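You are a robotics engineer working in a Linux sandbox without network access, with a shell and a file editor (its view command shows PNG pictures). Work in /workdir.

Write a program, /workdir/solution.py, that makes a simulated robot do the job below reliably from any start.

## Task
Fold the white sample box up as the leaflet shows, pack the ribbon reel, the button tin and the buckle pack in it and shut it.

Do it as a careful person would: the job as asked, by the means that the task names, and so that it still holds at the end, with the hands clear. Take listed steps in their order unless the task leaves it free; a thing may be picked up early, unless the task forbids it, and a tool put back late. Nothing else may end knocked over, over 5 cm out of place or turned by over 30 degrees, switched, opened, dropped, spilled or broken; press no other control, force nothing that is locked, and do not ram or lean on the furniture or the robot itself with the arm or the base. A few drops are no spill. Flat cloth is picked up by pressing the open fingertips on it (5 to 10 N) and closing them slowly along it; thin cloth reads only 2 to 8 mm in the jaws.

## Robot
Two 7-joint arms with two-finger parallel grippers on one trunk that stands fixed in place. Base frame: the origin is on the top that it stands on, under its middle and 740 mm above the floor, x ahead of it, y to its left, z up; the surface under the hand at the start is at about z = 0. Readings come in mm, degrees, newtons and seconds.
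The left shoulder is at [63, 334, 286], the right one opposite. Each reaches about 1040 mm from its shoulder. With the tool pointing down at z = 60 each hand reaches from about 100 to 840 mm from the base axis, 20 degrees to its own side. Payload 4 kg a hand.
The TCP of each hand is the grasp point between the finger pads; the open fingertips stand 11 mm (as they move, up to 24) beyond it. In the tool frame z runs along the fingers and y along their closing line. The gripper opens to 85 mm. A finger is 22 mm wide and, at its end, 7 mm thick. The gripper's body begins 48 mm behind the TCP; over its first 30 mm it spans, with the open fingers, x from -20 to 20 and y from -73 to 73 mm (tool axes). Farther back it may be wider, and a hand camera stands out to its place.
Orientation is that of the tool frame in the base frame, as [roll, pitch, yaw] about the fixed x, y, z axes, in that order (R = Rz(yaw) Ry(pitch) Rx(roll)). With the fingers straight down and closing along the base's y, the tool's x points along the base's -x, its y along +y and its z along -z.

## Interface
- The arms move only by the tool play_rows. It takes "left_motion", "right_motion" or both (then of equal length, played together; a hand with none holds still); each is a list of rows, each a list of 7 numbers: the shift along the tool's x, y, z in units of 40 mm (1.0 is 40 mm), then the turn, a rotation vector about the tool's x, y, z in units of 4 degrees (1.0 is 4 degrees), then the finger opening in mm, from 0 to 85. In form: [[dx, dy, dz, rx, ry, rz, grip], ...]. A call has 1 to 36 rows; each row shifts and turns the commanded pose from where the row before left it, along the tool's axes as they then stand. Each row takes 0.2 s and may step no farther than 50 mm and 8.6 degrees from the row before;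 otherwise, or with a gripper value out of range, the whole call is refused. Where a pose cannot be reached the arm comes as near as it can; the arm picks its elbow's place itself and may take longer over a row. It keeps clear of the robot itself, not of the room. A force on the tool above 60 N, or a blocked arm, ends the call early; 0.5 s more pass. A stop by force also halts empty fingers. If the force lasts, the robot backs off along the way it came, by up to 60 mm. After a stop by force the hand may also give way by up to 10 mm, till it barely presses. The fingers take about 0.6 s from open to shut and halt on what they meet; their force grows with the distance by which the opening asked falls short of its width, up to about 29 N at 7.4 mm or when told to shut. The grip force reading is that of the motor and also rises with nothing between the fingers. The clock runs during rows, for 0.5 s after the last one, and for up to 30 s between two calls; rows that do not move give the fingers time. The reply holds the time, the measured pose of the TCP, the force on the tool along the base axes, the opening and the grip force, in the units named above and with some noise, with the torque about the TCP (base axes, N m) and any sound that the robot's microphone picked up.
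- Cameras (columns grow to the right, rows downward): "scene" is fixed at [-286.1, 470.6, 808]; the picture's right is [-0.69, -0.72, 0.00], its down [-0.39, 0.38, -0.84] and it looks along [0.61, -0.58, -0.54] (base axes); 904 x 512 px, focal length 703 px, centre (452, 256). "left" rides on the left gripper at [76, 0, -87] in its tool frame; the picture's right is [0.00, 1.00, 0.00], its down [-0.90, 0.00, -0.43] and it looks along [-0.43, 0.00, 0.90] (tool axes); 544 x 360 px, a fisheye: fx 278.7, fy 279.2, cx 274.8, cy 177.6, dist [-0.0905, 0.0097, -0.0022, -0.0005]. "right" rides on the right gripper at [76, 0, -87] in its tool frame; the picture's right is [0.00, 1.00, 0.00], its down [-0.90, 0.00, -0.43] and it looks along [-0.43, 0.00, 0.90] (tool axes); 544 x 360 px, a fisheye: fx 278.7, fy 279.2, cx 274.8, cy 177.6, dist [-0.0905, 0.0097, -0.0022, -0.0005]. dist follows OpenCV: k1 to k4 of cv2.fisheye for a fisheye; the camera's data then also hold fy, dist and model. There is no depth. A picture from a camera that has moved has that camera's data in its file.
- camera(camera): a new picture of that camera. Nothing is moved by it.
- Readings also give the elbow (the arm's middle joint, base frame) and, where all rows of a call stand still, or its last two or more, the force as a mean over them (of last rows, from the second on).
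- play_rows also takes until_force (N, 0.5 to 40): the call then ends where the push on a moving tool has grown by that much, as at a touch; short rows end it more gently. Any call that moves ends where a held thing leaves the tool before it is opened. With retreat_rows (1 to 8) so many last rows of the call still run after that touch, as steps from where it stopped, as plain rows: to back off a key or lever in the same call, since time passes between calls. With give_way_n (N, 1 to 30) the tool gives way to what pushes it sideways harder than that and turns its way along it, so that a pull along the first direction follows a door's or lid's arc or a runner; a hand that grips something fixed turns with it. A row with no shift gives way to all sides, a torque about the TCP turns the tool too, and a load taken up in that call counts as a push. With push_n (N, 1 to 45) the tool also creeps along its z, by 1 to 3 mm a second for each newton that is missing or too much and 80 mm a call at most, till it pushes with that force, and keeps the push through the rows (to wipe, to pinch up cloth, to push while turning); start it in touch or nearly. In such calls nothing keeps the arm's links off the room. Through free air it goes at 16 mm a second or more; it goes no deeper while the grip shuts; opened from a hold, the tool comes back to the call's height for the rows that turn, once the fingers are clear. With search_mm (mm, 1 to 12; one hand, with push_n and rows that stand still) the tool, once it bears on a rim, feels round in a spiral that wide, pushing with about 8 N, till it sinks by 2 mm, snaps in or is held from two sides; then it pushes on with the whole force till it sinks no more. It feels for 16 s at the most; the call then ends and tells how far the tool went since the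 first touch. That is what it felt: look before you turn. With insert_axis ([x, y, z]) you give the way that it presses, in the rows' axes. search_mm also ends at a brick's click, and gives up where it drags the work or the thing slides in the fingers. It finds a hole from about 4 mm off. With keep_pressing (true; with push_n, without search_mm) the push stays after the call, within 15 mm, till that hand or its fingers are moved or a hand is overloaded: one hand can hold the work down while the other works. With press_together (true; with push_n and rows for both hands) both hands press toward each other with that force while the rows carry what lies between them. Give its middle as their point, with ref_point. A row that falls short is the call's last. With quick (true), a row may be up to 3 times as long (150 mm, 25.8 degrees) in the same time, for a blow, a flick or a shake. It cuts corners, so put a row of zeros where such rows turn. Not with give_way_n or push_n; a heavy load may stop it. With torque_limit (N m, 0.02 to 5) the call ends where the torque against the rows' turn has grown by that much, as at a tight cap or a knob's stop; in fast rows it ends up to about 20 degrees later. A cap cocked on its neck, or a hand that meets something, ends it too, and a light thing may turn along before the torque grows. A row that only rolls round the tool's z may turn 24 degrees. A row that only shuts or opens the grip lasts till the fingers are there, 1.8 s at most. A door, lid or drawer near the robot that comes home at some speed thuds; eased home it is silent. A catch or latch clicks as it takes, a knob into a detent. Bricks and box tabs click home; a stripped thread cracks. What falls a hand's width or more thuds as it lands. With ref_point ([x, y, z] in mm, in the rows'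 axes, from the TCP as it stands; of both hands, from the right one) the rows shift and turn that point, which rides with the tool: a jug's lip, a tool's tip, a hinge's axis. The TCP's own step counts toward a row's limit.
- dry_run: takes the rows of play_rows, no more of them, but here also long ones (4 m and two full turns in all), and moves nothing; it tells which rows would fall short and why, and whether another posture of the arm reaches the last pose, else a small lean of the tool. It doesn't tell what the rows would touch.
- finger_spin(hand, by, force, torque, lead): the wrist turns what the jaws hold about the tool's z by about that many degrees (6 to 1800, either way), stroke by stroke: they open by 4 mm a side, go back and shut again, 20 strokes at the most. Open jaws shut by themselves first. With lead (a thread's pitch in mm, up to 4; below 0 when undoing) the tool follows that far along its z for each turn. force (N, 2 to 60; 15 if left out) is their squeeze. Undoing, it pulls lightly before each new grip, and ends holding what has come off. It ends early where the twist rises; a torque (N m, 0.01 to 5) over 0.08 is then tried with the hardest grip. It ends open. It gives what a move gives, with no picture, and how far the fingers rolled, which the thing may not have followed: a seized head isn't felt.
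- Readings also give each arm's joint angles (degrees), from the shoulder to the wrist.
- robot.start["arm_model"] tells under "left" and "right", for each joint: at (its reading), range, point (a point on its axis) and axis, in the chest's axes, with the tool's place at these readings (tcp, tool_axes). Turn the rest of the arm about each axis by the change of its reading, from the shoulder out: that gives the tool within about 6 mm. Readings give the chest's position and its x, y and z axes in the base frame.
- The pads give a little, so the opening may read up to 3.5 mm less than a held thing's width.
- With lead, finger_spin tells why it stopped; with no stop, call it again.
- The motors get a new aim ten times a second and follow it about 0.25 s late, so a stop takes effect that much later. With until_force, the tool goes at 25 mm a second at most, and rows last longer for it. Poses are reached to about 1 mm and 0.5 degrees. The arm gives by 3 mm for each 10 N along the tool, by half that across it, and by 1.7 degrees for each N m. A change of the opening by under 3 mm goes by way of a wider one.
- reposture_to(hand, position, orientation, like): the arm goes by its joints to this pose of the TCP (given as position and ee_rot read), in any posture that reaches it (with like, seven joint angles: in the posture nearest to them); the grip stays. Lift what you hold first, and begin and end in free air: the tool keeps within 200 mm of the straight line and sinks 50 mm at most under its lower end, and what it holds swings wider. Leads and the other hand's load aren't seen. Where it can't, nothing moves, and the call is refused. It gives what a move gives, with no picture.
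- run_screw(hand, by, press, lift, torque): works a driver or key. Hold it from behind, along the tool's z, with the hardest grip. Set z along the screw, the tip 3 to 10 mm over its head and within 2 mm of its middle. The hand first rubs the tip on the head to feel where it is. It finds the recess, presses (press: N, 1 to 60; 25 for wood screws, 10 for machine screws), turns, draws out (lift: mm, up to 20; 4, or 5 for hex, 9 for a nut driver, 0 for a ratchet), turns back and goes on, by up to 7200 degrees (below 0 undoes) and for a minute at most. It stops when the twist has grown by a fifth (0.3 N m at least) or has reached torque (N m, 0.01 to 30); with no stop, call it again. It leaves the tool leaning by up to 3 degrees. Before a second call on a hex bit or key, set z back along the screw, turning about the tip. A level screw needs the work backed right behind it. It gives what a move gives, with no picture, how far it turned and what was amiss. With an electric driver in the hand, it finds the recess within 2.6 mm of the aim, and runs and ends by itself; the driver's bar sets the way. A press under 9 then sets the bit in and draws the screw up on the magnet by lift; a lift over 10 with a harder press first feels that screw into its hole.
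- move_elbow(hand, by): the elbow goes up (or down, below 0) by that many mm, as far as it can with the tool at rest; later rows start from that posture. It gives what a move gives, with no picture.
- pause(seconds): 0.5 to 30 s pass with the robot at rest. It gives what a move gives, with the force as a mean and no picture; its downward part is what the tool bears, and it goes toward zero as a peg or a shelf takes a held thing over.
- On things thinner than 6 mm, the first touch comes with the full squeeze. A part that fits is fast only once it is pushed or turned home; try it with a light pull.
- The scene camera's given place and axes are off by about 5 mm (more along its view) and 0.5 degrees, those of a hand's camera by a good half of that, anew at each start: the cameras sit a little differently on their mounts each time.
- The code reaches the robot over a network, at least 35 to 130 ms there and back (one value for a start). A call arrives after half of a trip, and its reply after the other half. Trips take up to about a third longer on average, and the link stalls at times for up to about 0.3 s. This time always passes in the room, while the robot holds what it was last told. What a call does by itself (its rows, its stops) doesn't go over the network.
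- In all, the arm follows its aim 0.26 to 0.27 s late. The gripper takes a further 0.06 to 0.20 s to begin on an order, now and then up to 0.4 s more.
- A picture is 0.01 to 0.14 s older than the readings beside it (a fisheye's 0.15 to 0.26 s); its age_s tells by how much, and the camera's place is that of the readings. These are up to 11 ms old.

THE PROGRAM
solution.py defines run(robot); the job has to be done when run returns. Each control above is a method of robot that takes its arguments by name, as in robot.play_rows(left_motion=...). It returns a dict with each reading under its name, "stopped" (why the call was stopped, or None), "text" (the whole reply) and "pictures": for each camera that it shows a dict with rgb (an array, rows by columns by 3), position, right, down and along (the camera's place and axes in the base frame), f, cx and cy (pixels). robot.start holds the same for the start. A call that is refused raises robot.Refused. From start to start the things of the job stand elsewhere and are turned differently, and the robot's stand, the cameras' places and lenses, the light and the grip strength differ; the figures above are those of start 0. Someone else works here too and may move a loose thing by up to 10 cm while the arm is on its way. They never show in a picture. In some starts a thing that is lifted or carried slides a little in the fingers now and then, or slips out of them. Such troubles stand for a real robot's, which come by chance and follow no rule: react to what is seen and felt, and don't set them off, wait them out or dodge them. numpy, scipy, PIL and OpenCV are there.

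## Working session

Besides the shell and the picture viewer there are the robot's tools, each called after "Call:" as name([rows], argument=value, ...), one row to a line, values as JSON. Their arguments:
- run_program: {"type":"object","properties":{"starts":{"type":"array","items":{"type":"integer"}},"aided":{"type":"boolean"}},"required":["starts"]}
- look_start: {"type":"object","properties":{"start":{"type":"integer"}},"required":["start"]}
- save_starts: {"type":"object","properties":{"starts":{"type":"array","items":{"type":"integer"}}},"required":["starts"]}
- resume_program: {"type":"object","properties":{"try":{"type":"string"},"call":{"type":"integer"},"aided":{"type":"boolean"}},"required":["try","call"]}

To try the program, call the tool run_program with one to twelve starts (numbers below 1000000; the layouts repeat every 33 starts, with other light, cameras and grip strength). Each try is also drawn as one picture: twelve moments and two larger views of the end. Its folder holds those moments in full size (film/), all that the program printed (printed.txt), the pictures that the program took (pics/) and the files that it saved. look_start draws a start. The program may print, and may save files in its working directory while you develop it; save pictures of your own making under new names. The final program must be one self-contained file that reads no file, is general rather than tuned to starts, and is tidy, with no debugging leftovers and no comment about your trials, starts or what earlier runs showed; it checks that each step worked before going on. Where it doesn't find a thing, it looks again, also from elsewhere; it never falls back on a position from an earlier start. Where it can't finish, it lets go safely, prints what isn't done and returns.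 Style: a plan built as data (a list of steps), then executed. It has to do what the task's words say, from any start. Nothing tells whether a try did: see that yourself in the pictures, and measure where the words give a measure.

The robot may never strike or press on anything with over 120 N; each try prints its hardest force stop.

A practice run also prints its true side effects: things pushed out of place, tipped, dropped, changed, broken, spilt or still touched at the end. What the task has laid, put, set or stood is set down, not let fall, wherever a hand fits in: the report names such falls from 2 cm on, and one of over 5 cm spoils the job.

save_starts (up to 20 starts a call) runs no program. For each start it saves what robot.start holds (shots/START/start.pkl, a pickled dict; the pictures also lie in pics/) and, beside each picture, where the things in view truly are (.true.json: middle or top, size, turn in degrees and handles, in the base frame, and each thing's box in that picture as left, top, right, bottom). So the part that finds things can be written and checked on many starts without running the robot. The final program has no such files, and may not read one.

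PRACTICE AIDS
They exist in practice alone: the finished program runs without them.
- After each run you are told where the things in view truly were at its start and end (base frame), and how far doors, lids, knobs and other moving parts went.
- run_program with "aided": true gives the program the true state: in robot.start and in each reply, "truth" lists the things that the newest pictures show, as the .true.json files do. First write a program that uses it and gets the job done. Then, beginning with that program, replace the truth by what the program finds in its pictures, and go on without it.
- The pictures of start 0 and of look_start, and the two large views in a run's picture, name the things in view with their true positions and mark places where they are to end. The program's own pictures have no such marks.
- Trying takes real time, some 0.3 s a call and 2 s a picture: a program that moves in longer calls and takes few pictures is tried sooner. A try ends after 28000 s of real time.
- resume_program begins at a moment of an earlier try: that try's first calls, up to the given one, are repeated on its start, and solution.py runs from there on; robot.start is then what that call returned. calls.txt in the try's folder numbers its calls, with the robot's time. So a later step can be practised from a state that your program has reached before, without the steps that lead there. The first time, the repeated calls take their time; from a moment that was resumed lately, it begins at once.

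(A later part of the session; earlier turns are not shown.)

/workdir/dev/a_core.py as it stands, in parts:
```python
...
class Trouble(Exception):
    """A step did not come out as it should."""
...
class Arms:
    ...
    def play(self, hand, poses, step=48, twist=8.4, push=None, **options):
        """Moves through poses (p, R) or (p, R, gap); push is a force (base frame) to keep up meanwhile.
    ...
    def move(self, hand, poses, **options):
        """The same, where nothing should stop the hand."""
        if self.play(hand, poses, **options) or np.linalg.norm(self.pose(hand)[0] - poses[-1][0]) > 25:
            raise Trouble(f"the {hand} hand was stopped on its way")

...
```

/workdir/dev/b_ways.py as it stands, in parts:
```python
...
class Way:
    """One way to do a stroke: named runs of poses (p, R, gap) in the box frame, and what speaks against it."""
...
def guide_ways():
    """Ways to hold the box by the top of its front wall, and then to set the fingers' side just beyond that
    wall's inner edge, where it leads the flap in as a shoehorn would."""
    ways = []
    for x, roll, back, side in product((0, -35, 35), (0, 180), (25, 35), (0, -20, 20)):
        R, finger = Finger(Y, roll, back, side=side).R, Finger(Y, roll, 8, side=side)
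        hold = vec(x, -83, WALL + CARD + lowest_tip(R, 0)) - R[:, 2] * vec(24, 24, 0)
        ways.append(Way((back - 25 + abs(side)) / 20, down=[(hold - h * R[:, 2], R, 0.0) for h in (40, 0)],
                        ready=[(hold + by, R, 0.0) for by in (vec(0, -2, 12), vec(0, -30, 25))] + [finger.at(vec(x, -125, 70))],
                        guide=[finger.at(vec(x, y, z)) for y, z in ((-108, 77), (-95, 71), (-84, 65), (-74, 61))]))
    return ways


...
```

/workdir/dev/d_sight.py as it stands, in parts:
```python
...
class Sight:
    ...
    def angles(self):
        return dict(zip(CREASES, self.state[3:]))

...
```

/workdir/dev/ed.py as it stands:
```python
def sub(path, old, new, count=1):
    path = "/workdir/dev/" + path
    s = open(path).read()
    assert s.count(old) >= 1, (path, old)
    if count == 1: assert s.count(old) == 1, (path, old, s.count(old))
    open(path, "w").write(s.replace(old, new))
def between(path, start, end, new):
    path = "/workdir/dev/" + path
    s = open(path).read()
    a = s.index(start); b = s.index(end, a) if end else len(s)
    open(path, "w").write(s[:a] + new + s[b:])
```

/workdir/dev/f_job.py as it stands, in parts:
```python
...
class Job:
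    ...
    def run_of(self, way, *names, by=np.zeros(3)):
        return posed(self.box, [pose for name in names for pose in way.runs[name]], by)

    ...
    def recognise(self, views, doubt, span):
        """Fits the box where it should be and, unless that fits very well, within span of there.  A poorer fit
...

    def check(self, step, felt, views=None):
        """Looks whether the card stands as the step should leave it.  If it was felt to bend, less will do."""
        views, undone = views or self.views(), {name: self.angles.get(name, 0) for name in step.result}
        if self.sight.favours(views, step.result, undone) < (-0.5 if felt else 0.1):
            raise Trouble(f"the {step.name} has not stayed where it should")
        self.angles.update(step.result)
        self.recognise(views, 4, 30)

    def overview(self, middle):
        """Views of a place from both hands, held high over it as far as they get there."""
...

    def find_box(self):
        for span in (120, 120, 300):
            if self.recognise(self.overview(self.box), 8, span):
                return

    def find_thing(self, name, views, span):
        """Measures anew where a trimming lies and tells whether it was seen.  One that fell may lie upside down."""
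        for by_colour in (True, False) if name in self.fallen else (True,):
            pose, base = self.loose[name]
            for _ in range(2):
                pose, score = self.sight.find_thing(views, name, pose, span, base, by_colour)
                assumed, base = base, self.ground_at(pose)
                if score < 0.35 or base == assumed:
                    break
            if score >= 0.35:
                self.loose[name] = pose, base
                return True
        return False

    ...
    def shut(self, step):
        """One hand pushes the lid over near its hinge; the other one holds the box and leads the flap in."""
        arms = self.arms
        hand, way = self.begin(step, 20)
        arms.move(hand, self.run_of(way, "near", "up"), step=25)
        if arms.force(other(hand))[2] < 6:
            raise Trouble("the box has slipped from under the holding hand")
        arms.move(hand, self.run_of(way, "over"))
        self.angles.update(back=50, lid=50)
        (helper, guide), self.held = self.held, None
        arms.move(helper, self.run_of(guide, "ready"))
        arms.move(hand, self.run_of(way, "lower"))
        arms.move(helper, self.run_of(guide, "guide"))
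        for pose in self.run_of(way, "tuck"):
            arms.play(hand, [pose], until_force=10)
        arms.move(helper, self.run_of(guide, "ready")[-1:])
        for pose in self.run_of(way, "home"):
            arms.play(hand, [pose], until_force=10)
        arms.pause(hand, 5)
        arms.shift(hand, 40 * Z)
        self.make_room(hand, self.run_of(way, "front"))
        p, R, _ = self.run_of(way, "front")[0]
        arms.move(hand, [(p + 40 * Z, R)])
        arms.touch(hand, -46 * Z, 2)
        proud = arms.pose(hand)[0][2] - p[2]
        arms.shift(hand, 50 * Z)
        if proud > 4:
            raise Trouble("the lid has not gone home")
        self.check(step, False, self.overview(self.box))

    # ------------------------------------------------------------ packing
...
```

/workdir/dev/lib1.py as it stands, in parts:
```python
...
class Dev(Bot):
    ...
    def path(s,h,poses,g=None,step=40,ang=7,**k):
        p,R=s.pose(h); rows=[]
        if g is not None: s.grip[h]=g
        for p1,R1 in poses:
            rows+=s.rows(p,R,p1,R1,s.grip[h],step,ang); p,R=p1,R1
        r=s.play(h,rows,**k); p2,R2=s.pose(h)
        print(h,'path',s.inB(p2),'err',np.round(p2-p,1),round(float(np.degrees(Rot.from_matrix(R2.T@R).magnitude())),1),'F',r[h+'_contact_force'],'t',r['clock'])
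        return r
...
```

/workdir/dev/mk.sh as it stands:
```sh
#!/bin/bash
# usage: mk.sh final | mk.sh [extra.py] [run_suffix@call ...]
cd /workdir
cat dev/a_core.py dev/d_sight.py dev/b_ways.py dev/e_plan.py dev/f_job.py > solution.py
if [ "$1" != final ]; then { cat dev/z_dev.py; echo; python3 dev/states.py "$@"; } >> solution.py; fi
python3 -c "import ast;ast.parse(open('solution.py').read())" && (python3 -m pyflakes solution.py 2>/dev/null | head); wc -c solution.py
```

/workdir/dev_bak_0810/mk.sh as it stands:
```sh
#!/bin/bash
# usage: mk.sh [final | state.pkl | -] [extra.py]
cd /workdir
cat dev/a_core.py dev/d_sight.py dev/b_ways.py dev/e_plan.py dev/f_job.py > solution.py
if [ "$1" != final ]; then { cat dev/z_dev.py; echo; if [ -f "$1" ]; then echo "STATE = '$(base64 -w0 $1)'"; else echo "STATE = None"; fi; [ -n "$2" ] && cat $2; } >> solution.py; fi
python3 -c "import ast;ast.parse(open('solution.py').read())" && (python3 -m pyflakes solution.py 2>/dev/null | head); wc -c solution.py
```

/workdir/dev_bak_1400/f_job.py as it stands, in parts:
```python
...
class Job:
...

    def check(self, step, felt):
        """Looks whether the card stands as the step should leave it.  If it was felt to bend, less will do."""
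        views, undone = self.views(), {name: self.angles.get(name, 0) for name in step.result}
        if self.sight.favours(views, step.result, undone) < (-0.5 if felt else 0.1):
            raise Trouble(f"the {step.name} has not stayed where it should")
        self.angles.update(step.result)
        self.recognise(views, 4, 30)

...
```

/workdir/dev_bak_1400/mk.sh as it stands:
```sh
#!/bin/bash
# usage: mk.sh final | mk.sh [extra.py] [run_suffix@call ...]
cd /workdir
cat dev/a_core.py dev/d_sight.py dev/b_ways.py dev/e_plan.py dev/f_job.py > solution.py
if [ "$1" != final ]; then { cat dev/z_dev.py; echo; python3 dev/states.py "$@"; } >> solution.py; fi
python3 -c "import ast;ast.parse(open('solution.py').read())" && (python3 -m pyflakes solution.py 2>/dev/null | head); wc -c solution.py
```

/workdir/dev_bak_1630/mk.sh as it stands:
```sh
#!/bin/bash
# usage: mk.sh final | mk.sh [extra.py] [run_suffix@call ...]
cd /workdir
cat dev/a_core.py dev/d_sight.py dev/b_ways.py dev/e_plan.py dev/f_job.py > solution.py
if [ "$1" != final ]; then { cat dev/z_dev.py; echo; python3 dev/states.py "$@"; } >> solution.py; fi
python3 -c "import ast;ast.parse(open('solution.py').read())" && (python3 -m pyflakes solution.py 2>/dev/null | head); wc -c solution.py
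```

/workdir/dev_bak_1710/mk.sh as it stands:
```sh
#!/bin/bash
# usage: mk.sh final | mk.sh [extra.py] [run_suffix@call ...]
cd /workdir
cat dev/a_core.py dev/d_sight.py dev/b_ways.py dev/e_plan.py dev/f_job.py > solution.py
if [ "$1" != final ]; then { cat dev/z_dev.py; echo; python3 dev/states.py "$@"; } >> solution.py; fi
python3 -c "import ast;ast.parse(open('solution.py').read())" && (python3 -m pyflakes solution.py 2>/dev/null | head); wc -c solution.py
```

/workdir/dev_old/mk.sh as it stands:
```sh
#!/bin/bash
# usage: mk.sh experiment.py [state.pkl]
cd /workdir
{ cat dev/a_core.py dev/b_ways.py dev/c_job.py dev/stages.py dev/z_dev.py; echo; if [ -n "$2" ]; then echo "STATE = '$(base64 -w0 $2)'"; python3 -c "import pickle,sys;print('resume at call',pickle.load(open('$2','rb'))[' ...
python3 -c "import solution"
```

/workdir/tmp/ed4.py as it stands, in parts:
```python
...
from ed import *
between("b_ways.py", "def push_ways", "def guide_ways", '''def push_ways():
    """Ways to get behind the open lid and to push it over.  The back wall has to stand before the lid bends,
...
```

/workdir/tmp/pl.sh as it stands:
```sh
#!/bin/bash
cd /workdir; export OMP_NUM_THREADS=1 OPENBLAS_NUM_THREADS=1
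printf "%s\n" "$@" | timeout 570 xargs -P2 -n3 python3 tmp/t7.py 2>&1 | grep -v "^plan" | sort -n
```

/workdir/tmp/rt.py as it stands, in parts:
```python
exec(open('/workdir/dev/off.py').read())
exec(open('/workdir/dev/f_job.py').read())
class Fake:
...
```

```bash
cd /workdir; python3 - <<'EOF'
import sys; sys.path.insert(0,'/workdir/dev')
from ed import *
between('f_job.py','    def find_box(self):','    def find_thing(self, name, views, span):','''    def find_box(self):
        """Looks for the box from above, in ever wider bounds and with other guesses at its lid.  Tells whether it was seen."""
        known = self.angles
        for span in (120, 120, 300):
            views = self.overview(self.box)
            for guess in [{}] + [state for state in self.states if "lid" in state][15::18]:
                self.angles = known | guess
                if self.recognise(views, 8, span):
                    return True
        self.angles = known
        return False

''')
sub('f_job.py','''        arms.move(hand, self.run_of(way, "over"))
        self.angles.update(back=50, lid=50)
''','''        self.angles.update(back=40, lid=20)
        if arms.play(hand, self.run_of(way, "over"), until_force=8):
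            raise Trouble("the lid catches on something")
        self.angles.update(back=50, lid=50)
''')
sub('f_job.py','''        self.check(step, False, self.overview(self.box))
''','''        self.angles.update(step.result)
        if not self.find_box() or min(self.angles["back"], self.angles["lid"]) < 80:
            raise Trouble("the lid is not seen to stay shut")
''')
sub('f_job.py','''    def check(self, step, felt, views=None):''','''    def check(self, step, felt):''')
sub('f_job.py','''views, undone = views or self.views(), {''','''views, undone = self.views(), {''')
sub('b_ways.py','''    for x, roll, back, side in product((0, -35, 35), (0, 180), (25, 35), (0, -20, 20)):''','''    for x, (roll, back), side in product((0, -35, 35), ((180, 25), (180, 35), (0, 35)), (0, -20, 20)):''')
sub('b_ways.py','''Way((back - 25 + abs(side)) / 20, down=''','''Way((back - 25 + abs(side)) / 20 + (roll == 0), down=''')
EOF
python3 - <<'EOF'
s=[dict(back=b, lid=l) for b in range(0, 89, 8) for l in range(-8, max(b, 32) + 9, 8)]; print(len(s),s[15::18])
EOF
tmp/pl.sh 114 1114 131 122 118 107 100 111 116 103 121 104
```

```text
112 [{'back': 16, 'lid': 0}, {'back': 32, 'lid': 32}, {'back': 48, 'lid': 56}, {'back': 64, 'lid': 48}, {'back': 80, 'lid': 8}, {'back': 88, 'lid': 48}]
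100 57s rs1 >>R30 ls2 lbe1 lfe1 rbe1 rfe2 f1 f1 f1 rw1 lw1 b1 rr2 bt2 bp0 l2
103 11s ls2 >>L3 rs1 rfe1 lbe2 lfe2 >>L34 rbe2 f1 f1 f1 lw1 rw2 b1 rr2 bt2 bp2 l2
104 14s ls2 >>L4 rs1 rfe1 lfe2 lbe3 >>L35 rbe2 f1 f1 f1 lw1 rw2 b1 rr2 bt1 bp2 l4
107 28s ls2 >>L29 rs1 rbe1 lfe1 rfe2 >>R7 lbe2 f1 f1 lw2 rw2 f2 b1 rr0 bt0 bp0 l2
111 20s rs4 >>R5 ls2 rbe1 rfe1 lfe2 >>L35 lbe1 f1 f4 f2 rw4 lw4 >>R18 b1 rr0 bt0 bp0 l2
114 38s rs5 >>L7 ls2 rbe1 >>L22 rfe2 lfe2 >>R16 lbe9 f3 f2 >>R14 f2 lw3 >>L43R6 rw3 b3 rr3 bt0 bp0 >>R5 l2
116 18s rs7 >>R9 ls2 lfe1 rbe2 rfe2 >>L35 lbe2 f1 f3 f2 lw4 rw5 >>L61 b1 rr0 bt0 bp0 l2
118 12s ls5 >>L18R23R7 rs2 lfe1 rfe2 >>R35 rbe1 lbe1 >>R12 f2 f2 f2 lw2 rw3 b2 rr3 bt2 bp0 l3
121 58s ls1 >>R37 rs1 lfe1 rbe1 lbe1 rfe1 f1 f1 lw1 rw1 f3 b1 rr2 bt0 bp0 l2
122 31s ls7 >>R27 rs3 rfe1 lfe2 >>L28 lbe2 rbe3 f2 f2 >>L24 f1 lw2 >>L9 rw3 b1 rr0 bt0 bp3 l2
131 23s >>R2 rs2 >>R3R4L18 ls1 rbe1 rfe1 lfe3 lbe5 f5 f4 >>L8 lw3 rw4 >>R39 f1 b4 rr1 bt2 bp2 >>R20 l2
1114 44s rs5 >>L7 ls2 rbe1 >>L19 rfe2 lfe3 >>R17 lbe8 f2 f4 >>L15 f1 lw3 >>R37R8 rw1 b2 rr2 bt0 bp0 >>R7 l4
```

```bash
cd /workdir; dev/mk.sh
```

```text
109797 solution.py
```

Call:
run_program(starts=[40,47,51,64,39,41,45,46,48,52,53,56], aided=true)

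```text
start 40: the program ran to its end; ended at 859 s after 611 calls; force stops 0; side effects: none; picture: runs/080_start40/film.png
truly, at the start (base frame, mm): white sample box middle [299.0, 420.0, 2.0], turned 130.0 degrees; ribbon reel middle [701.0, 564.0, 19.0], turned 29.0 degrees; white sample box inside top [298.0, 419.0, 3.0], turned 130.0 degrees; button tin middle [659.0, 639.0, 18.0], turned 29.0 degrees; buckle pack middle [612.0, 724.0, 18.0], turned 29.0 degrees; sample box leaflet middle [549.0, 117.0, 133.0], turned -123.0 degrees; white sample box front wall middle [385.0, 492.0, 2.0], turned to -0.0 degrees (shut 90.0, open 0.0); white sample box wall top middle [407.0, 511.0, 2.0], turned to -0.0 degrees (shut 90.0, open 0.0); white sample box inner wall middle [429.0, 529.0, 2.0], turned to -0.0 degrees (shut 90.0, open 0.0); white sample box right front ear middle [306.0, 586.0, 2.0], turned to -0.0 degrees (shut 90.0, open 0.0); white sample box left front ear middle [464.0, 399.0, 2.0], turned to -0.0 degrees (shut 90.0, open 0.0); white sample box right side middle [220.0, 513.0, 2.0], turned to 0.0 degrees (shut 90.0, open 0.0); white sample box left side middle [378.0, 327.0, 2.0], turned to 0.0 degrees (shut 90.0, open 0.0); white sample box left back ear middle [293.0, 255.0, 2.0], turned to 0.0 degrees (shut 90.0, open 0.0); white sample box left lid wing middle [202.0, 191.0, 2.0], turned to 0.0 degrees (shut 90.0, open 0.0); white sample box back wall middle [214.0, 347.0, 2.0], turned to -0.0 degrees (shut 90.0, open 0.0)
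truly, at the end (base frame, mm): sample box leaflet middle [549.0, 117.0, 133.0], turned -123.0 degrees; white sample box wall top middle [227.0, 118.0, 53.0], turned to 82.7 degrees (shut 90.0, open 0.0); white sample box back wall middle [336.0, 250.0, 27.0], turned to 87.7 degrees (shut 90.0, open 0.0); white sample box lid middle [284.0, 188.0, 49.0], turned to 94.6 degrees (shut 90.0, open 0.0); white sample box front wall middle [225.0, 115.0, 27.0], turned to 89.5 degrees (shut 90.0, open 0.0); white sample box inner wall middle [229.0, 121.0, 28.0], turned to 96.5 degrees (shut 90.0, open 0.0); white sample box right side middle [355.0, 121.0, 27.0], turned to 89.7 degrees (shut 90.0, open 0.0); white sample box left lid wing middle [213.0, 243.0, 29.0], turned to 95.1 degrees (shut 90.0, open 0.0); white sample box left side middle [205.0, 243.0, 27.0], turned to 89.7 degrees (shut 90.0, open 0.0)
truly, parts that move: white sample box front wall turns from 90 (shut) to 0 (open) degrees: -0 at the start, -0 to 90.5 on the way, 89.5 at the end; white sample box wall top turns from 90 (shut) to 0 (open) degrees: -0 at the start, -0 to 96.8 on the way, 82.7 at the end; white sample box inner wall turns from 90 (shut) to 0 (open) degrees: -0 at the start, -1.6 to 108.7 on the way, 96.5 at the end; white sample box right front ear turns from 90 (shut) to 0 (open) degrees: -0 at the start, -75.5 to 141 on the way, 89.6 at the end; white sample box left front ear turns from 90 (shut) to 0 (open) degrees: -0 at the start, -68.6 to 138.5 on the way, 89.6 at the end; white sample box right side turns from 90 (shut) to 0 (open) degrees: 0 at the start, 0 to 160.1 on the way, 89.7 at the end; white sample box left side turns from 90 (shut) to 0 (open) degrees: 0 at the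 start, 0 to 157.9 on the way, 89.7 at the end; white sample box left back ear turns from 90 (shut) to 0 (open) degrees: 0 at the start, -68.6 to 140.8 on the way, 89.6 at the end
The box is folded, packed and shut.
calls 611 t859 cpu72 slides 2 maxerr 36.6 short 0; 519:lids:the left hand was stopped on its way; 536:lids:the card is not felt where it should be; 561:lids:the lid catches on something

start 47: the program ran to its end; ended at 782 s after 470 calls; force stops 0; side effects: none; picture: runs/080_start47/film.png
truly, at the start (base frame, mm): white sample box middle [40.0, -162.0, 2.0], turned 5.0 degrees; ribbon reel middle [202.0, -506.0, 19.0], turned 158.0 degrees; white sample box inside top [40.0, -161.0, 3.0], turned 5.0 degrees; button tin middle [170.0, -585.0, 18.0], turned 158.0 degrees; buckle pack middle [133.0, -676.0, 18.0], turned 158.0 degrees; trimmings board middle [166.0, -594.0, 5.0], turned 158.0 degrees; white sample box right back ear middle [152.0, -40.0, 2.0], turned to 0.0 degrees (shut 90.0, open 0.0); white sample box right side middle [162.0, -152.0, 2.0], turned to 0.0 degrees (shut 90.0, open 0.0); white sample box right front ear middle [172.0, -264.0, 2.0], turned to -0.0 degrees (shut 90.0, open 0.0); white sample box right lid wing middle [132.0, 69.0, 2.0], turned to 0.0 degrees (shut 90.0, open 0.0); teal t-shirt middle [-278.0, -654.0, 36.0]; sample basket middle [-270.0, -650.0, 30.0], turned 90.0 degrees
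truly, at the end (base frame, mm): white sample box middle [144.0, 109.0, 2.0], turned 71.0 degrees; ribbon reel middle [202.0, -506.0, 19.0], turned 158.0 degrees; white sample box inside top [143.0, 109.0, 3.0], turned 71.0 degrees; button tin middle [170.0, -585.0, 18.0], turned 158.0 degrees; buckle pack middle [133.0, -676.0, 18.0], turned 158.0 degrees; white sample box wall top middle [223.0, 82.0, 53.0], turned to 86.6 degrees (shut 90.0, open 0.0); white sample box inner wall middle [220.0, 83.0, 28.0], turned to 92.6 degrees (shut 90.0, open 0.0); white sample box front wall middle [227.0, 81.0, 27.0], turned to 89.4 degrees (shut 90.0, open 0.0); white sample box left side middle [113.0, 17.0, 27.0], turned to 89.9 degrees (shut 90.0, open 0.0); white sample box left back ear middle [40.0, 72.0, 27.0], turned to 83.1 degrees (shut 90.0, open 0.0); white sample box right side middle [175.0, 200.0, 27.0], turned to 89.9 degrees (shut 90.0, open 0.0); white sample box right back ear middle [84.0, 201.0, 27.0], turned to 82.1 degrees (shut 90.0, open 0.0); white sample box back wall middle [38.0, 145.0, 2.0], turned to -0.0 degrees (shut 90.0, open 0.0); white sample box lid middle [-63.0, 179.0, 2.0], turned to 0.0 degrees (shut 90.0, open 0.0); white sample box left lid wing middle [-102.0, 74.0, 2.0], turned to 0.5 degrees (shut 90.0, open 0.0)
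truly, parts that move: white sample box right back ear turns from 90 (shut) to 0 (open) degrees: 0 at the start, -73.8 to 145.8 on the way, 82.1 at the end; white sample box right side turns from 90 (shut) to 0 (open) degrees: 0 at the start, 0 to 159.5 on the way, 89.9 at the end; white sample box right front ear turns from 90 (shut) to 0 (open) degrees: -0 at the start, -73.8 to 140 on the way, 89.6 at the end; white sample box right lid wing turns from 90 (shut) to 0 (open) degrees: 0 at the start, 0 to 0.5 on the way, 0.5 at the end; white sample box inner wall turns from 90 (shut) to 0 (open) degrees: -0 at the start, -1.6 to 107.6 on the way, 92.6 at the end; white sample box wall top turns from 90 (shut) to 0 (open) degrees: -0 at the start, -0 to 96.9 on the way, 86.6 at the end; white sample box front wall turns from 90 (shut) to 0 (open) degrees: -0 at the start, -0.1 to 90.5 on the way, 89.4 at the end; white sample box left front ear turns from 90 (shut) to 0 (open) degrees: -0 at the start, -76.3 to 145.6 on the way, 89.6 at the end
Stopped: there is no free path for the left hand.  Not done: fold: left wing, fold: right wing, fold: flap, swing up: back, pack: ribbon reel, pack: button tin, pack: buckle pack, shut: lid.
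calls 470 t782 cpu195 slides 4 maxerr 3.3 short 0; 349:flapf:there is no free path for the left hand; 368:flapf:there is no free path for the left hand; 386:lwf:there is no free path for the left hand; 404:flapf:there is no free path for the left hand; 423:flapf:there is no free path for the left hand; 445:flapf:there is no free path for the left hand; 464:flapf:there is no free path for the left hand

start 51: the program ran to its end; ended at 1005 s after 664 calls; force stops 0; side effects: none; picture: runs/080_start51/film.png
truly, at the start (base frame, mm): white sample box middle [198.0, -115.0, 2.0], turned -179.0 degrees; ribbon reel middle [88.0, 169.0, 19.0], turned -100.0 degrees; white sample box inside top [198.0, -116.0, 3.0], turned -179.0 degrees; button tin middle [172.0, 155.0, 18.0], turned -100.0 degrees; buckle pack middle [268.0, 138.0, 18.0], turned -100.0 degrees; sample box leaflet middle [472.0, -141.0, 133.0], turned -97.0 degrees; teal t-shirt middle [527.0, 304.0, 36.0]; white sample box left side middle [321.0, -112.0, 2.0], turned to 0.0 degrees (shut 90.0, open 0.0); sample basket middle [520.0, 300.0, 30.0], turned -90.0 degrees; white sample box left front ear middle [318.0, 0.0, 2.0], turned to -0.0 degrees (shut 90.0, open 0.0); white sample box left back ear middle [323.0, -224.0, 2.0], turned to 0.0 degrees (shut 90.0, open 0.0); white sample box left lid wing middle [315.0, -335.0, 2.0], turned to 0.0 degrees (shut 90.0, open 0.0); white sample box front wall middle [196.0, -2.0, 2.0], turned to -0.0 degrees (shut 90.0, open 0.0); white sample box back wall middle [201.0, -227.0, 2.0], turned to -0.0 degrees (shut 90.0, open 0.0); white sample box wall top middle [195.0, 26.0, 2.0], turned to -0.0 degrees (shut 90.0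, open 0.0); white sample box inner wall middle [195.0, 55.0, 2.0], turned to -0.0 degrees (shut 90.0, open 0.0)
truly, at the end (base frame, mm): white sample box middle [228.0, -120.0, 2.0], turned 177.0 degrees; ribbon reel middle [270.0, -119.0, 13.0], turned -88.0 degrees; white sample box inside top [228.0, -121.0, 3.0], turned 177.0 degrees; button tin middle [184.0, -111.0, 12.0], turned 92.0 degrees; buckle pack middle [224.0, -162.0, 12.0], turned -94.0 degrees; white sample box lid flap middle [221.0, -268.0, 194.0], turned to 64.6 degrees (shut 90.0, open 0.0); white sample box left lid wing middle [311.0, -254.0, 109.0], turned to 97.3 degrees (shut 90.0, open 0.0); white sample box wall top middle [232.0, -36.0, 53.0], turned to 88.0 degrees (shut 90.0, open 0.0); white sample box lid middle [221.0, -269.0, 102.0], turned to 55.1 degrees (shut 90.0, open 0.0); white sample box front wall middle [232.0, -33.0, 27.0], turned to 89.4 degrees (shut 90.0, open 0.0); trimmings board middle [181.0, 153.0, 5.0], turned -100.0 degrees; white sample box right lid wing middle [133.0, -246.0, 109.0], turned to 96.7 degrees (shut 90.0, open 0.0); white sample box left side middle [325.0, -124.0, 27.0], turned to 89.2 degrees (shut 90.0, open 0.0); white sample box left back ear middle [293.0, -203.0, 27.0], turned to 95.6 degrees (shut 90.0, open 0.0); white sample box right side middle [132.0, -115.0, 27.0], turned to 89.2 degrees (shut 90.0, open 0.0); white sample box back wall middle [223.0, -230.0, 12.0], turned to 23.6 degrees (shut 90.0, open 0.0)
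truly, parts that move: white sample box left side turns from 90 (shut) to 0 (open) degrees: 0 at the start, 0 to 159.8 on the way, 89.2 at the end; white sample box left front ear turns from 90 (shut) to 0 (open) degrees: -0 at the start, -74.7 to 144.3 on the way, 89.6 at the end; white sample box left back ear turns from 90 (shut) to 0 (open) degrees: 0 at the start, -74.7 to 164.9 on the way, 95.6 at the end; white sample box left lid wing turns from 90 (shut) to 0 (open) degrees: 0 at the start, 0 to 167.3 on the way, 97.3 at the end; white sample box front wall turns from 90 (shut) to 0 (open) degrees: -0 at the start, -0.1 to 90.6 on the way, 89.4 at the end; white sample box back wall turns from 90 (shut) to 0 (open) degrees: -0 at the start, -0.2 to 57.9 on the way, 23.6 at the end; white sample box wall top turns from 90 (shut) to 0 (open) degrees: -0 at the start, -0 to 96.9 on the way, 88 at the end; white sample box inner wall turns from 90 (shut) to 0 (open) degrees: -0 at the start, -1.6 to 109.3 on the way, 91.2 at the end
Stopped: the lid catches on something.  Not done: shut: lid.
calls 664 t1005 cpu136 slides 3 maxerr 37.0 short 0; 522:lids:the lid catches on something; 547:lids:the lid catches on something; 575:lids:the box is not to be seen as it should b; 598:lids:the box is not to be seen as it should b; 625:lids:the lid catches on something; 659:lids:the lid catches on something

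start 64: the program ran to its end; ended at 950 s after 672 calls; force stops 0; side effects: none; picture: runs/080_start64/film.png
truly, at the start (base frame, mm): white sample box middle [111.0, 131.0, 2.0], turned 128.0 degrees; ribbon reel middle [461.0, 431.0, 19.0], turned 110.0 degrees; white sample box inside top [110.0, 130.0, 3.0], turned 128.0 degrees; button tin middle [381.0, 402.0, 18.0], turned 110.0 degrees; buckle pack middle [289.0, 368.0, 18.0], turned 110.0 degrees; sample box leaflet middle [339.0, -110.0, 133.0], turned -130.0 degrees; white sample box left front ear middle [275.0, 105.0, 2.0], turned to -0.0 degrees (shut 90.0, open 0.0); trimmings board middle [372.0, 398.0, 5.0], turned 110.0 degrees; white sample box left side middle [187.0, 35.0, 2.0], turned to 0.0 degrees (shut 90.0, open 0.0); white sample box wall top middle [222.0, 219.0, 2.0], turned to -0.0 degrees (shut 90.0, open 0.0); white sample box inner wall middle [244.0, 236.0, 2.0], turned to -0.0 degrees (shut 90.0, open 0.0); white sample box front wall middle [199.0, 201.0, 2.0], turned to -0.0 degrees (shut 90.0, open 0.0); white sample box left back ear middle [99.0, -34.0, 2.0], turned to 0.0 degrees (shut 90.0, open 0.0); teal t-shirt middle [659.0, 195.0, 36.0]; sample basket middle [651.0, 198.0, 30.0], turned -135.0 degrees; white sample box back wall middle [23.0, 61.0, 2.0], turned to -0.0 degrees (shut 90.0, open 0.0)
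truly, at the end (base frame, mm): white sample box middle [-103.0, -157.0, 2.0], turned 69.0 degrees; sample box leaflet middle [339.0, -110.0, 133.0], turned -130.0 degrees; white sample box right side middle [-69.0, -66.0, 27.0], turned to 89.5 degrees (shut 90.0, open 0.0); white sample box lid middle [-108.0, -155.0, 49.0], turned to 92.4 degrees (shut 90.0, open 0.0); white sample box wall top middle [-25.0, -186.0, 53.0], turned to 88.6 degrees (shut 90.0, open 0.0); white sample box back wall middle [-184.0, -127.0, 27.0], turned to 89.9 degrees (shut 90.0, open 0.0); white sample box left lid wing middle [-137.0, -240.0, 29.0], turned to 97.9 degrees (shut 90.0, open 0.0); white sample box left side middle [-137.0, -248.0, 27.0], turned to 89.5 degrees (shut 90.0, open 0.0); white sample box front wall middle [-22.0, -188.0, 27.0], turned to 89.4 degrees (shut 90.0, open 0.0); white sample box inner wall middle [-29.0, -185.0, 28.0], turned to 90.6 degrees (shut 90.0, open 0.0); white sample box lid flap middle [-32.0, -184.0, 25.0], turned to 87.8 degrees (shut 90.0, open 0.0)
truly, parts that move: white sample box left front ear turns from 90 (shut) to 0 (open) degrees: -0 at the start, -75.4 to 145.5 on the way, 89.6 at the end; white sample box left side turns from 90 (shut) to 0 (open) degrees: 0 at the start, 0 to 160 on the way, 89.5 at the end; white sample box wall top turns from 90 (shut) to 0 (open) degrees: -0 at the start, -0 to 97.7 on the way, 88.6 at the end; white sample box inner wall turns from 90 (shut) to 0 (open) degrees: -0 at the start, -0 to 109.6 on the way, 90.6 at the end; white sample box front wall turns from 90 (shut) to 0 (open) degrees: -0 at the start, -0 to 90.7 on the way, 89.4 at the end; white sample box left back ear turns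 from 90 (shut) to 0 (open) degrees: 0 at the start, -75.4 to 143.5 on the way, 89.6 at the end; white sample box back wall turns from 90 (shut) to 0 (open) degrees: -0 at the start, -0.9 to 90.5 on the way, 89.9 at the end; white sample box right side turns from 90 (shut) to 0 (open) degrees: 0 at the start, 0 to 158.6 on the way, 89.5 at the end
The box is folded, packed and shut.
calls 672 t950 cpu80 slides 4 maxerr 2.3 short 0

start 39: the program ran to its end; ended at 933 s after 638 calls; force stops 0; side effects: none; picture: runs/080_start39/film.png
truly, at the start (base frame, mm): white sample box middle [327.0, 454.0, 2.0], turned 103.0 degrees; ribbon reel middle [534.0, 698.0, 19.0], turned -124.0 degrees; white sample box inside top [326.0, 454.0, 3.0], turned 103.0 degrees; button tin middle [604.0, 650.0, 18.0], turned -124.0 degrees; buckle pack middle [685.0, 595.0, 18.0], turned -124.0 degrees; sample box leaflet middle [531.0, 201.0, 133.0], turned -137.0 degrees; white sample box right front ear middle [409.0, 599.0, 2.0], turned to -0.0 degrees (shut 90.0, open 0.0); white sample box inner wall middle [492.0, 493.0, 2.0], turned to -0.0 degrees (shut 90.0, open 0.0); white sample box wall top middle [465.0, 486.0, 2.0], turned to -0.0 degrees (shut 90.0, open 0.0); white sample box front wall middle [437.0, 480.0, 2.0], turned to -0.0 degrees (shut 90.0, open 0.0); trimmings board middle [612.0, 645.0, 5.0], turned -124.0 degrees; white sample box right side middle [299.0, 573.0, 2.0], turned to 0.0 degrees (shut 90.0, open 0.0); white sample box left front ear middle [465.0, 361.0, 2.0], turned to -0.0 degrees (shut 90.0, open 0.0); checked neckerchief middle [228.0, -255.0, 21.0]; white sample box left side middle [355.0, 335.0, 2.0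], turned to -0.0 degrees (shut 90.0, open 0.0); white sample box right back ear middle [191.0, 547.0, 2.0], turned to 0.0 degrees (shut 90.0, open 0.0)
truly, at the end (base frame, mm): white sample box middle [403.0, 437.0, 2.0], turned 14.0 degrees; ribbon reel middle [368.0, 417.0, 13.0], turned 145.0 degrees; white sample box inside top [403.0, 439.0, 3.0], turned 14.0 degrees; button tin middle [449.0, 438.0, 12.0], turned -65.0 degrees; buckle pack middle [396.0, 474.0, 12.0], turned 105.0 degrees; white sample box lid flap middle [382.0, 518.0, 209.0], turned to 64.8 degrees (shut 90.0, open 0.0); white sample box lid middle [375.0, 546.0, 121.0], turned to 46.5 degrees (shut 90.0, open 0.0); white sample box right lid wing middle [467.0, 549.0, 123.0], turned to 94.9 degrees (shut 90.0, open 0.0); white sample box left lid wing middle [293.0, 504.0, 123.0], turned to 96.7 degrees (shut 90.0, open 0.0); white sample box right back ear middle [448.0, 537.0, 27.0], turned to 86.5 degrees (shut 90.0, open 0.0); white sample box back wall middle [377.0, 537.0, 21.0], turned to 49.2 degrees (shut 90.0, open 0.0); sample box leaflet middle [531.0, 201.0, 133.0], turned -137.0 degrees; white sample box left back ear middle [316.0, 503.0, 27.0], turned to 86.5 degrees (shut 90.0, open 0.0); white sample box right side middle [497.0, 462.0, 27.0], turned to 89.4 degrees (shut 90.0, open 0.0); white sample box wall top middle [424.0, 356.0, 53.0], turned to 89.5 degrees (shut 90.0, open 0.0); trimmings board middle [612.0, 645.0, 5.0], turned -124.0 degrees
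truly, parts that move: white sample box right front ear turns from 90 (shut) to 0 (open) degrees: -0 at the start, -75.2 to 145 on the way, 89.6 at the end; white sample box inner wall turns from 90 (shut) to 0 (open) degrees: -0 at the start, -1.6 to 108.9 on the way, 89.7 at the end; white sample box wall top turns from 90 (shut) to 0 (open) degrees: -0 at the start, -0 to 97.4 on the way, 89.5 at the end; white sample box front wall turns from 90 (shut) to 0 (open) degrees: -0 at the start, -0 to 90.6 on the way, 89.4 at the end; white sample box right side turns from 90 (shut) to 0 (open) degrees: 0 at the start, 0 to 160 on the way, 89.4 at the end; white sample box left front ear turns from 90 (shut) to 0 (open) degrees: -0 at the start, -71.7 to 148.8 on the way, 89.6 at the end; white sample box left side turns from 90 (shut) to 0 (open) degrees: -0 at the start, -0 to 158.9 on the way, 89.4 at the end; white sample box right back ear turns from 90 (shut) to 0 (open) degrees: 0 at the start, -75.1 to 145.3 on the way, 86.5 at the end
Stopped: the lid catches on something.  Not done: shut: lid.
calls 638 t932 cpu80 slides 4 maxerr 17.2 short 0; 492:lids:the card is not felt where it should be; 538:lids:the lid has not gone home; 553:lids:the card is not felt where it should be; 589:lids:the card is not felt where it should be; 606:lids:the card is not felt where it should be; 633:lids:the lid catches on something

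start 41: the program ran to its end; ended at 756 s after 571 calls; force stops 0; side effects: none; picture: runs/080_start41/film.png
truly, at the start (base frame, mm): white sample box middle [313.0, 459.0, 2.0], turned 122.0 degrees; ribbon reel middle [497.0, 667.0, 19.0], turned -140.0 degrees; white sample box inside top [311.0, 458.0, 3.0], turned 122.0 degrees; button tin middle [551.0, 602.0, 18.0], turned -140.0 degrees; buckle pack middle [615.0, 527.0, 18.0], turned -140.0 degrees; sample box leaflet middle [487.0, 147.0, 133.0], turned -140.0 degrees; white sample box front wall middle [408.0, 518.0, 2.0], turned to -0.0 degrees (shut 90.0, open 0.0); white sample box wall top middle [433.0, 533.0, 2.0], turned to -0.0 degrees (shut 90.0, open 0.0); white sample box right front ear middle [344.0, 622.0, 2.0], turned to -0.0 degrees (shut 90.0, open 0.0); white sample box inner wall middle [457.0, 548.0, 2.0], turned to -0.0 degrees (shut 90.0, open 0.0); white sample box right side middle [249.0, 563.0, 2.0], turned to -0.0 degrees (shut 90.0, open 0.0); white sample box left front ear middle [472.0, 414.0, 2.0], turned to -0.0 degrees (shut 90.0, open 0.0); white sample box left side middle [377.0, 355.0, 2.0], turned to 0.0 degrees (shut 90.0, open 0.0); white sample box back wall middle [217.0, 400.0, 2.0], turned to -0.0 degrees (shut 90.0, open 0.0); trimmings board middle [558.0, 594.0, 5.0], turned -140.0 degrees; white sample box right back ear middle [154.0, 504.0, 2.0], turned to 0.0 degrees (shut 90.0, open 0.0)
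truly, at the end (base frame, mm): white sample box inside top [257.0, 266.0, 3.0], turned -34.0 degrees; white sample box wall top middle [210.0, 195.0, 52.0], turned to 92.3 degrees (shut 90.0, open 0.0); white sample box front wall middle [208.0, 193.0, 27.0], turned to 89.4 degrees (shut 90.0, open 0.0); white sample box inner wall middle [212.0, 199.0, 27.0], turned to 86.9 degrees (shut 90.0, open 0.0); white sample box back wall middle [305.0, 338.0, 27.0], turned to 87.9 degrees (shut 90.0, open 0.0); white sample box lid flap middle [215.0, 202.0, 25.0], turned to 85.3 degrees (shut 90.0, open 0.0); white sample box lid middle [260.0, 271.0, 49.0], turned to 94.4 degrees (shut 90.0, open 0.0); white sample box right side middle [337.0, 212.0, 27.0], turned to 89.6 degrees (shut 90.0, open 0.0); white sample box left side middle [176.0, 318.0, 27.0], turned to 89.7 degrees (shut 90.0, open 0.0); sample box leaflet middle [487.0, 147.0, 133.0], turned -140.0 degrees; trimmings board middle [557.0, 593.0, 5.0], turned -140.0 degrees
truly, parts that move: white sample box front wall turns from 90 (shut) to 0 (open) degrees: -0 at the start, -0 to 90.6 on the way, 89.4 at the end; white sample box wall top turns from 90 (shut) to 0 (open) degrees: -0 at the start, -0 to 96.8 on the way, 92.3 at the end; white sample box right front ear turns from 90 (shut) to 0 (open) degrees: -0 at the start, -74.3 to 142.3 on the way, 89.6 at the end; white sample box inner wall turns from 90 (shut) to 0 (open) degrees: -0 at the start, -0 to 108.6 on the way, 86.9 at the end; white sample box right side turns from 90 (shut) to 0 (open) degrees: -0 at the start, -0 to 159.6 on the way, 89.6 at the end; white sample box left front ear turns from 90 (shut) to 0 (open) degrees: -0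 at the start, -73.1 to 142.6 on the way, 89.6 at the end; white sample box left side turns from 90 (shut) to 0 (open) degrees: 0 at the start, 0 to 159.3 on the way, 89.7 at the end; white sample box back wall turns from 90 (shut) to 0 (open) degrees: -0 at the start, -0.6 to 90.5 on the way, 87.9 at the end
The box is folded, packed and shut.
calls 571 t756 cpu43 slides 3 maxerr 4.0 short 0; 488:bpp:the buckle pack is not in the fingers

start 45: the program ran to its end; ended at 908 s after 637 calls; force stops 0; side effects: none; picture: runs/080_start45/film.png
truly, at the start (base frame, mm): white sample box middle [374.0, 369.0, 2.0], turned 115.0 degrees; ribbon reel middle [599.0, 705.0, 19.0], turned -127.0 degrees; white sample box inside top [373.0, 368.0, 3.0], turned 115.0 degrees; button tin middle [667.0, 654.0, 18.0], turned -127.0 degrees; buckle pack middle [746.0, 596.0, 18.0], turned -127.0 degrees; white sample box right front ear middle [425.0, 527.0, 2.0], turned to -0.0 degrees (shut 90.0, open 0.0); white sample box inner wall middle [528.0, 440.0, 2.0], turned to -0.0 degrees (shut 90.0, open 0.0); white sample box wall top middle [502.0, 428.0, 2.0], turned to -0.0 degrees (shut 90.0, open 0.0); white sample box front wall middle [476.0, 416.0, 2.0], turned to -0.0 degrees (shut 90.0, open 0.0); white sample box left back ear middle [324.0, 211.0, 2.0], turned to 0.0 degrees (shut 90.0, open 0.0); white sample box right side middle [323.0, 480.0, 2.0], turned to 0.0 degrees (shut 90.0, open 0.0); sample box leaflet middle [607.0, 181.0, 133.0], turned -121.0 degrees; white sample box left lid wing middle [219.0, 174.0, 2.0], turned to 0.0 degrees (shut 90.0, open 0.0); white sample box left side middle [425.0, 258.0, 2.0], turned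 to 0.0 degrees (shut 90.0, open 0.0); trimmings board middle [675.0, 648.0, 5.0], turned -127.0 degrees; white sample box left front ear middle [527.0, 306.0, 2.0], turned to -0.0 degrees (shut 90.0, open 0.0)
truly, at the end (base frame, mm): white sample box middle [304.0, 366.0, 2.0], turned -172.0 degrees; white sample box back wall middle [315.0, 280.0, 27.0], turned to 89.1 degrees (shut 90.0, open 0.0); white sample box lid middle [305.0, 360.0, 49.0], turned to 93.2 degrees (shut 90.0, open 0.0); sample box leaflet middle [607.0, 181.0, 133.0], turned -121.0 degrees; white sample box wall top middle [293.0, 449.0, 53.0], turned to 90.8 degrees (shut 90.0, open 0.0); white sample box right side middle [208.0, 353.0, 27.0], turned to 89.5 degrees (shut 90.0, open 0.0); white sample box left side middle [400.0, 379.0, 27.0], turned to 89.5 degrees (shut 90.0, open 0.0); white sample box front wall middle [293.0, 452.0, 27.0], turned to 89.4 degrees (shut 90.0, open 0.0); white sample box inner wall middle [294.0, 445.0, 27.0], turned to 88.4 degrees (shut 90.0, open 0.0)
truly, parts that move: white sample box right front ear turns from 90 (shut) to 0 (open) degrees: -0 at the start, -74.1 to 143.8 on the way, 89.6 at the end; white sample box inner wall turns from 90 (shut) to 0 (open) degrees: -0 at the start, -0 to 108.3 on the way, 88.4 at the end; white sample box wall top turns from 90 (shut) to 0 (open) degrees: -0 at the start, -0 to 97.5 on the way, 90.8 at the end; white sample box front wall turns from 90 (shut) to 0 (open) degrees: -0 at the start, -0 to 90.6 on the way, 89.4 at the end; white sample box left back ear turns from 90 (shut) to 0 (open) degrees: 0 at the start, -69.9 to 143.9 on the way, 89.5 at the end; white sample box right side turns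 from 90 (shut) to 0 (open) degrees: 0 at the start, 0 to 159.6 on the way, 89.5 at the end; white sample box left lid wing turns from 90 (shut) to 0 (open) degrees: 0 at the start, 0 to 168.6 on the way, 95.1 at the end; white sample box left side turns from 90 (shut) to 0 (open) degrees: 0 at the start, 0 to 158.4 on the way, 89.5 at the end
The box is folded, packed and shut.
calls 637 t908 cpu103 slides 3 maxerr 94.9 short 0; 534:lids:the lid has not gone home; 558:lids:the lid catches on something; 586:lids:the lid catches on something

start 46: the program ran to its end; ended at 146 s after 141 calls; force stops 0; side effects: none; picture: runs/080_start46/film.png
truly, at the start (base frame, mm): white sample box middle [216.0, 144.0, 2.0], turned 11.0 degrees; ribbon reel middle [237.0, -158.0, 19.0], turned 86.0 degrees; white sample box inside top [216.0, 145.0, 3.0], turned 11.0 degrees; button tin middle [152.0, -152.0, 18.0], turned 86.0 degrees; buckle pack middle [55.0, -145.0, 18.0], turned 86.0 degrees; white sample box right front ear middle [358.0, 57.0, 2.0], turned to -0.0 degrees (shut 90.0, open 0.0); white sample box right side middle [336.0, 167.0, 2.0], turned to -0.0 degrees (shut 90.0, open 0.0); white sample box wall top middle [243.0, 5.0, 2.0], turned to -0.0 degrees (shut 90.0, open 0.0); white sample box front wall middle [238.0, 34.0, 2.0], turned to -0.0 degrees (shut 90.0, open 0.0); white sample box inner wall middle [249.0, -23.0, 2.0], turned to -0.0 degrees (shut 90.0, open 0.0); white sample box right back ear middle [314.0, 277.0, 2.0], turned to 0.0 degrees (shut 90.0, open 0.0); trimmings board middle [142.0, -151.0, 5.0], turned 86.0 degrees
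truly, at the end (base frame, mm): white sample box middle [217.0, 145.0, 2.0], turned 11.0 degrees; ribbon reel middle [237.0, -158.0, 19.0], turned 86.0 degrees; white sample box inside top [217.0, 146.0, 3.0], turned 11.0 degrees; button tin middle [152.0, -152.0, 18.0], turned 86.0 degrees; buckle pack middle [55.0, -145.0, 18.0], turned 86.0 degrees; white sample box right side middle [337.0, 169.0, 2.0], turned to 0.1 degrees (shut 90.0, open 0.0); white sample box right back ear middle [315.0, 278.0, 2.0], turned to 0.1 degrees (shut 90.0, open 0.0); white sample box right front ear middle [359.0, 58.0, 2.0], turned to 0.0 degrees (shut 90.0, open 0.0); white sample box right lid wing middle [283.0, 385.0, 2.0], turned to 0.0 degrees (shut 90.0, open 0.0); white sample box back wall middle [195.0, 255.0, 2.0], turned to 0.1 degrees (shut 90.0, open 0.0); white sample box front wall middle [239.0, 35.0, 2.0], turned to 0.0 degrees (shut 90.0, open 0.0); white sample box inner wall middle [250.0, -22.0, 2.0], turned to -0.0 degrees (shut 90.0, open 0.0); white sample box wall top middle [245.0, 6.0, 2.0], turned to -0.0 degrees (shut 90.0, open 0.0); trimmings board middle [142.0, -151.0, 5.0], turned 86.0 degrees; white sample box lid middle [174.0, 360.0, 2.0], turned to -0.1 degrees (shut 90.0, open 0.0); white sample box left front ear middle [119.0, 11.0, 2.0], turned to 0.0 degrees (shut 90.0, open 0.0)
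truly, parts that move: white sample box right front ear turns from 90 (shut) to 0 (open) degrees: -0 at the start, -0 to -0 on the way, 0 at the end; white sample box right side turns from 90 (shut) to 0 (open) degrees: -0 at the start, -0 to 0.1 on the way, 0.1 at the end; white sample box wall top turns from 90 (shut) to 0 (open) degrees: -0 at the start, -0 to -0 on the way, -0 at the end; white sample box front wall turns from 90 (shut) to 0 (open) degrees: -0 at the start, -0 to -0 on the way, 0 at the end; white sample box inner wall turns from 90 (shut) to 0 (open) degrees: -0 at the start, -0 to -0 on the way, -0 at the end; white sample box right back ear turns from 90 (shut) to 0 (open) degrees: 0 at the start, 0 to 0.1 on the way, 0.1 at the end; white sample box back wall turns from 90 (shut) to 0 (open) degrees: -0 at the start, -0 to 0.1 on the way, 0.1 at the end; white sample box left side turns from 90 (shut) to 0 (open) degrees: 0 at the start, 0 to 0.1 on the way, 0.1 at the end
Stopped: the right hand was stopped on its way.  Not done: fold: left side, fold: right side, tuck in: left front ear, tuck in: left back ear, tuck in: right front ear, tuck in: right back ear, curl: front, lock: front, fold: left wing, fold: right wing, fold: flap, swing up: back, pack: ribbon reel, pack: button tin, pack: buckle pack, shut: lid.
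calls 141 t146 cpu11 slides 0 maxerr 2.2 short 21; 26:lsf:the right hand was stopped on its way; 47:lsf:the right hand was stopped on its way; 69:lsf:the right hand was stopped on its way; 91:lsf:the right hand was stopped on its way; 113:lsf:the right hand was stopped on its way; 135:lsf:the right hand was stopped on its way

start 48: the program ran to its end; ended at 936 s after 668 calls; force stops 0; side effects: none; picture: runs/080_start48/film.png
truly, at the start (base frame, mm): white sample box middle [342.0, 368.0, 2.0], turned 135.0 degrees; ribbon reel middle [604.0, 579.0, 19.0], turned 21.0 degrees; white sample box inside top [341.0, 367.0, 3.0], turned 135.0 degrees; button tin middle [574.0, 658.0, 18.0], turned 21.0 degrees; buckle pack middle [539.0, 750.0, 18.0], turned 21.0 degrees; sample box leaflet middle [543.0, 127.0, 133.0], turned -119.0 degrees; white sample box left lid wing middle [263.0, 132.0, 2.0], turned to 0.0 degrees (shut 90.0, open 0.0); white sample box left back ear middle [348.0, 203.0, 2.0], turned to 0.0 degrees (shut 90.0, open 0.0); white sample box right front ear middle [336.0, 534.0, 2.0], turned to -0.0 degrees (shut 90.0, open 0.0); white sample box front wall middle [422.0, 447.0, 2.0], turned to -0.0 degrees (shut 90.0, open 0.0); white sample box wall top middle [442.0, 468.0, 2.0], turned to -0.0 degrees (shut 90.0, open 0.0); white sample box inner wall middle [462.0, 488.0, 2.0], turned to -0.0 degrees (shut 90.0, open 0.0); white sample box right side middle [256.0, 455.0, 2.0], turned to 0.0 degrees (shut 90.0, open 0.0); white sample box left side middle [428.0, 282.0, 2.0], turned to 0.0 degrees (shut 90.0, open 0.0); white sample box lid middle [186.0, 214.0, 2.0], turned to 0.0 degrees (shut 90.0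, open 0.0); checked neckerchief middle [228.0, -255.0, 21.0]
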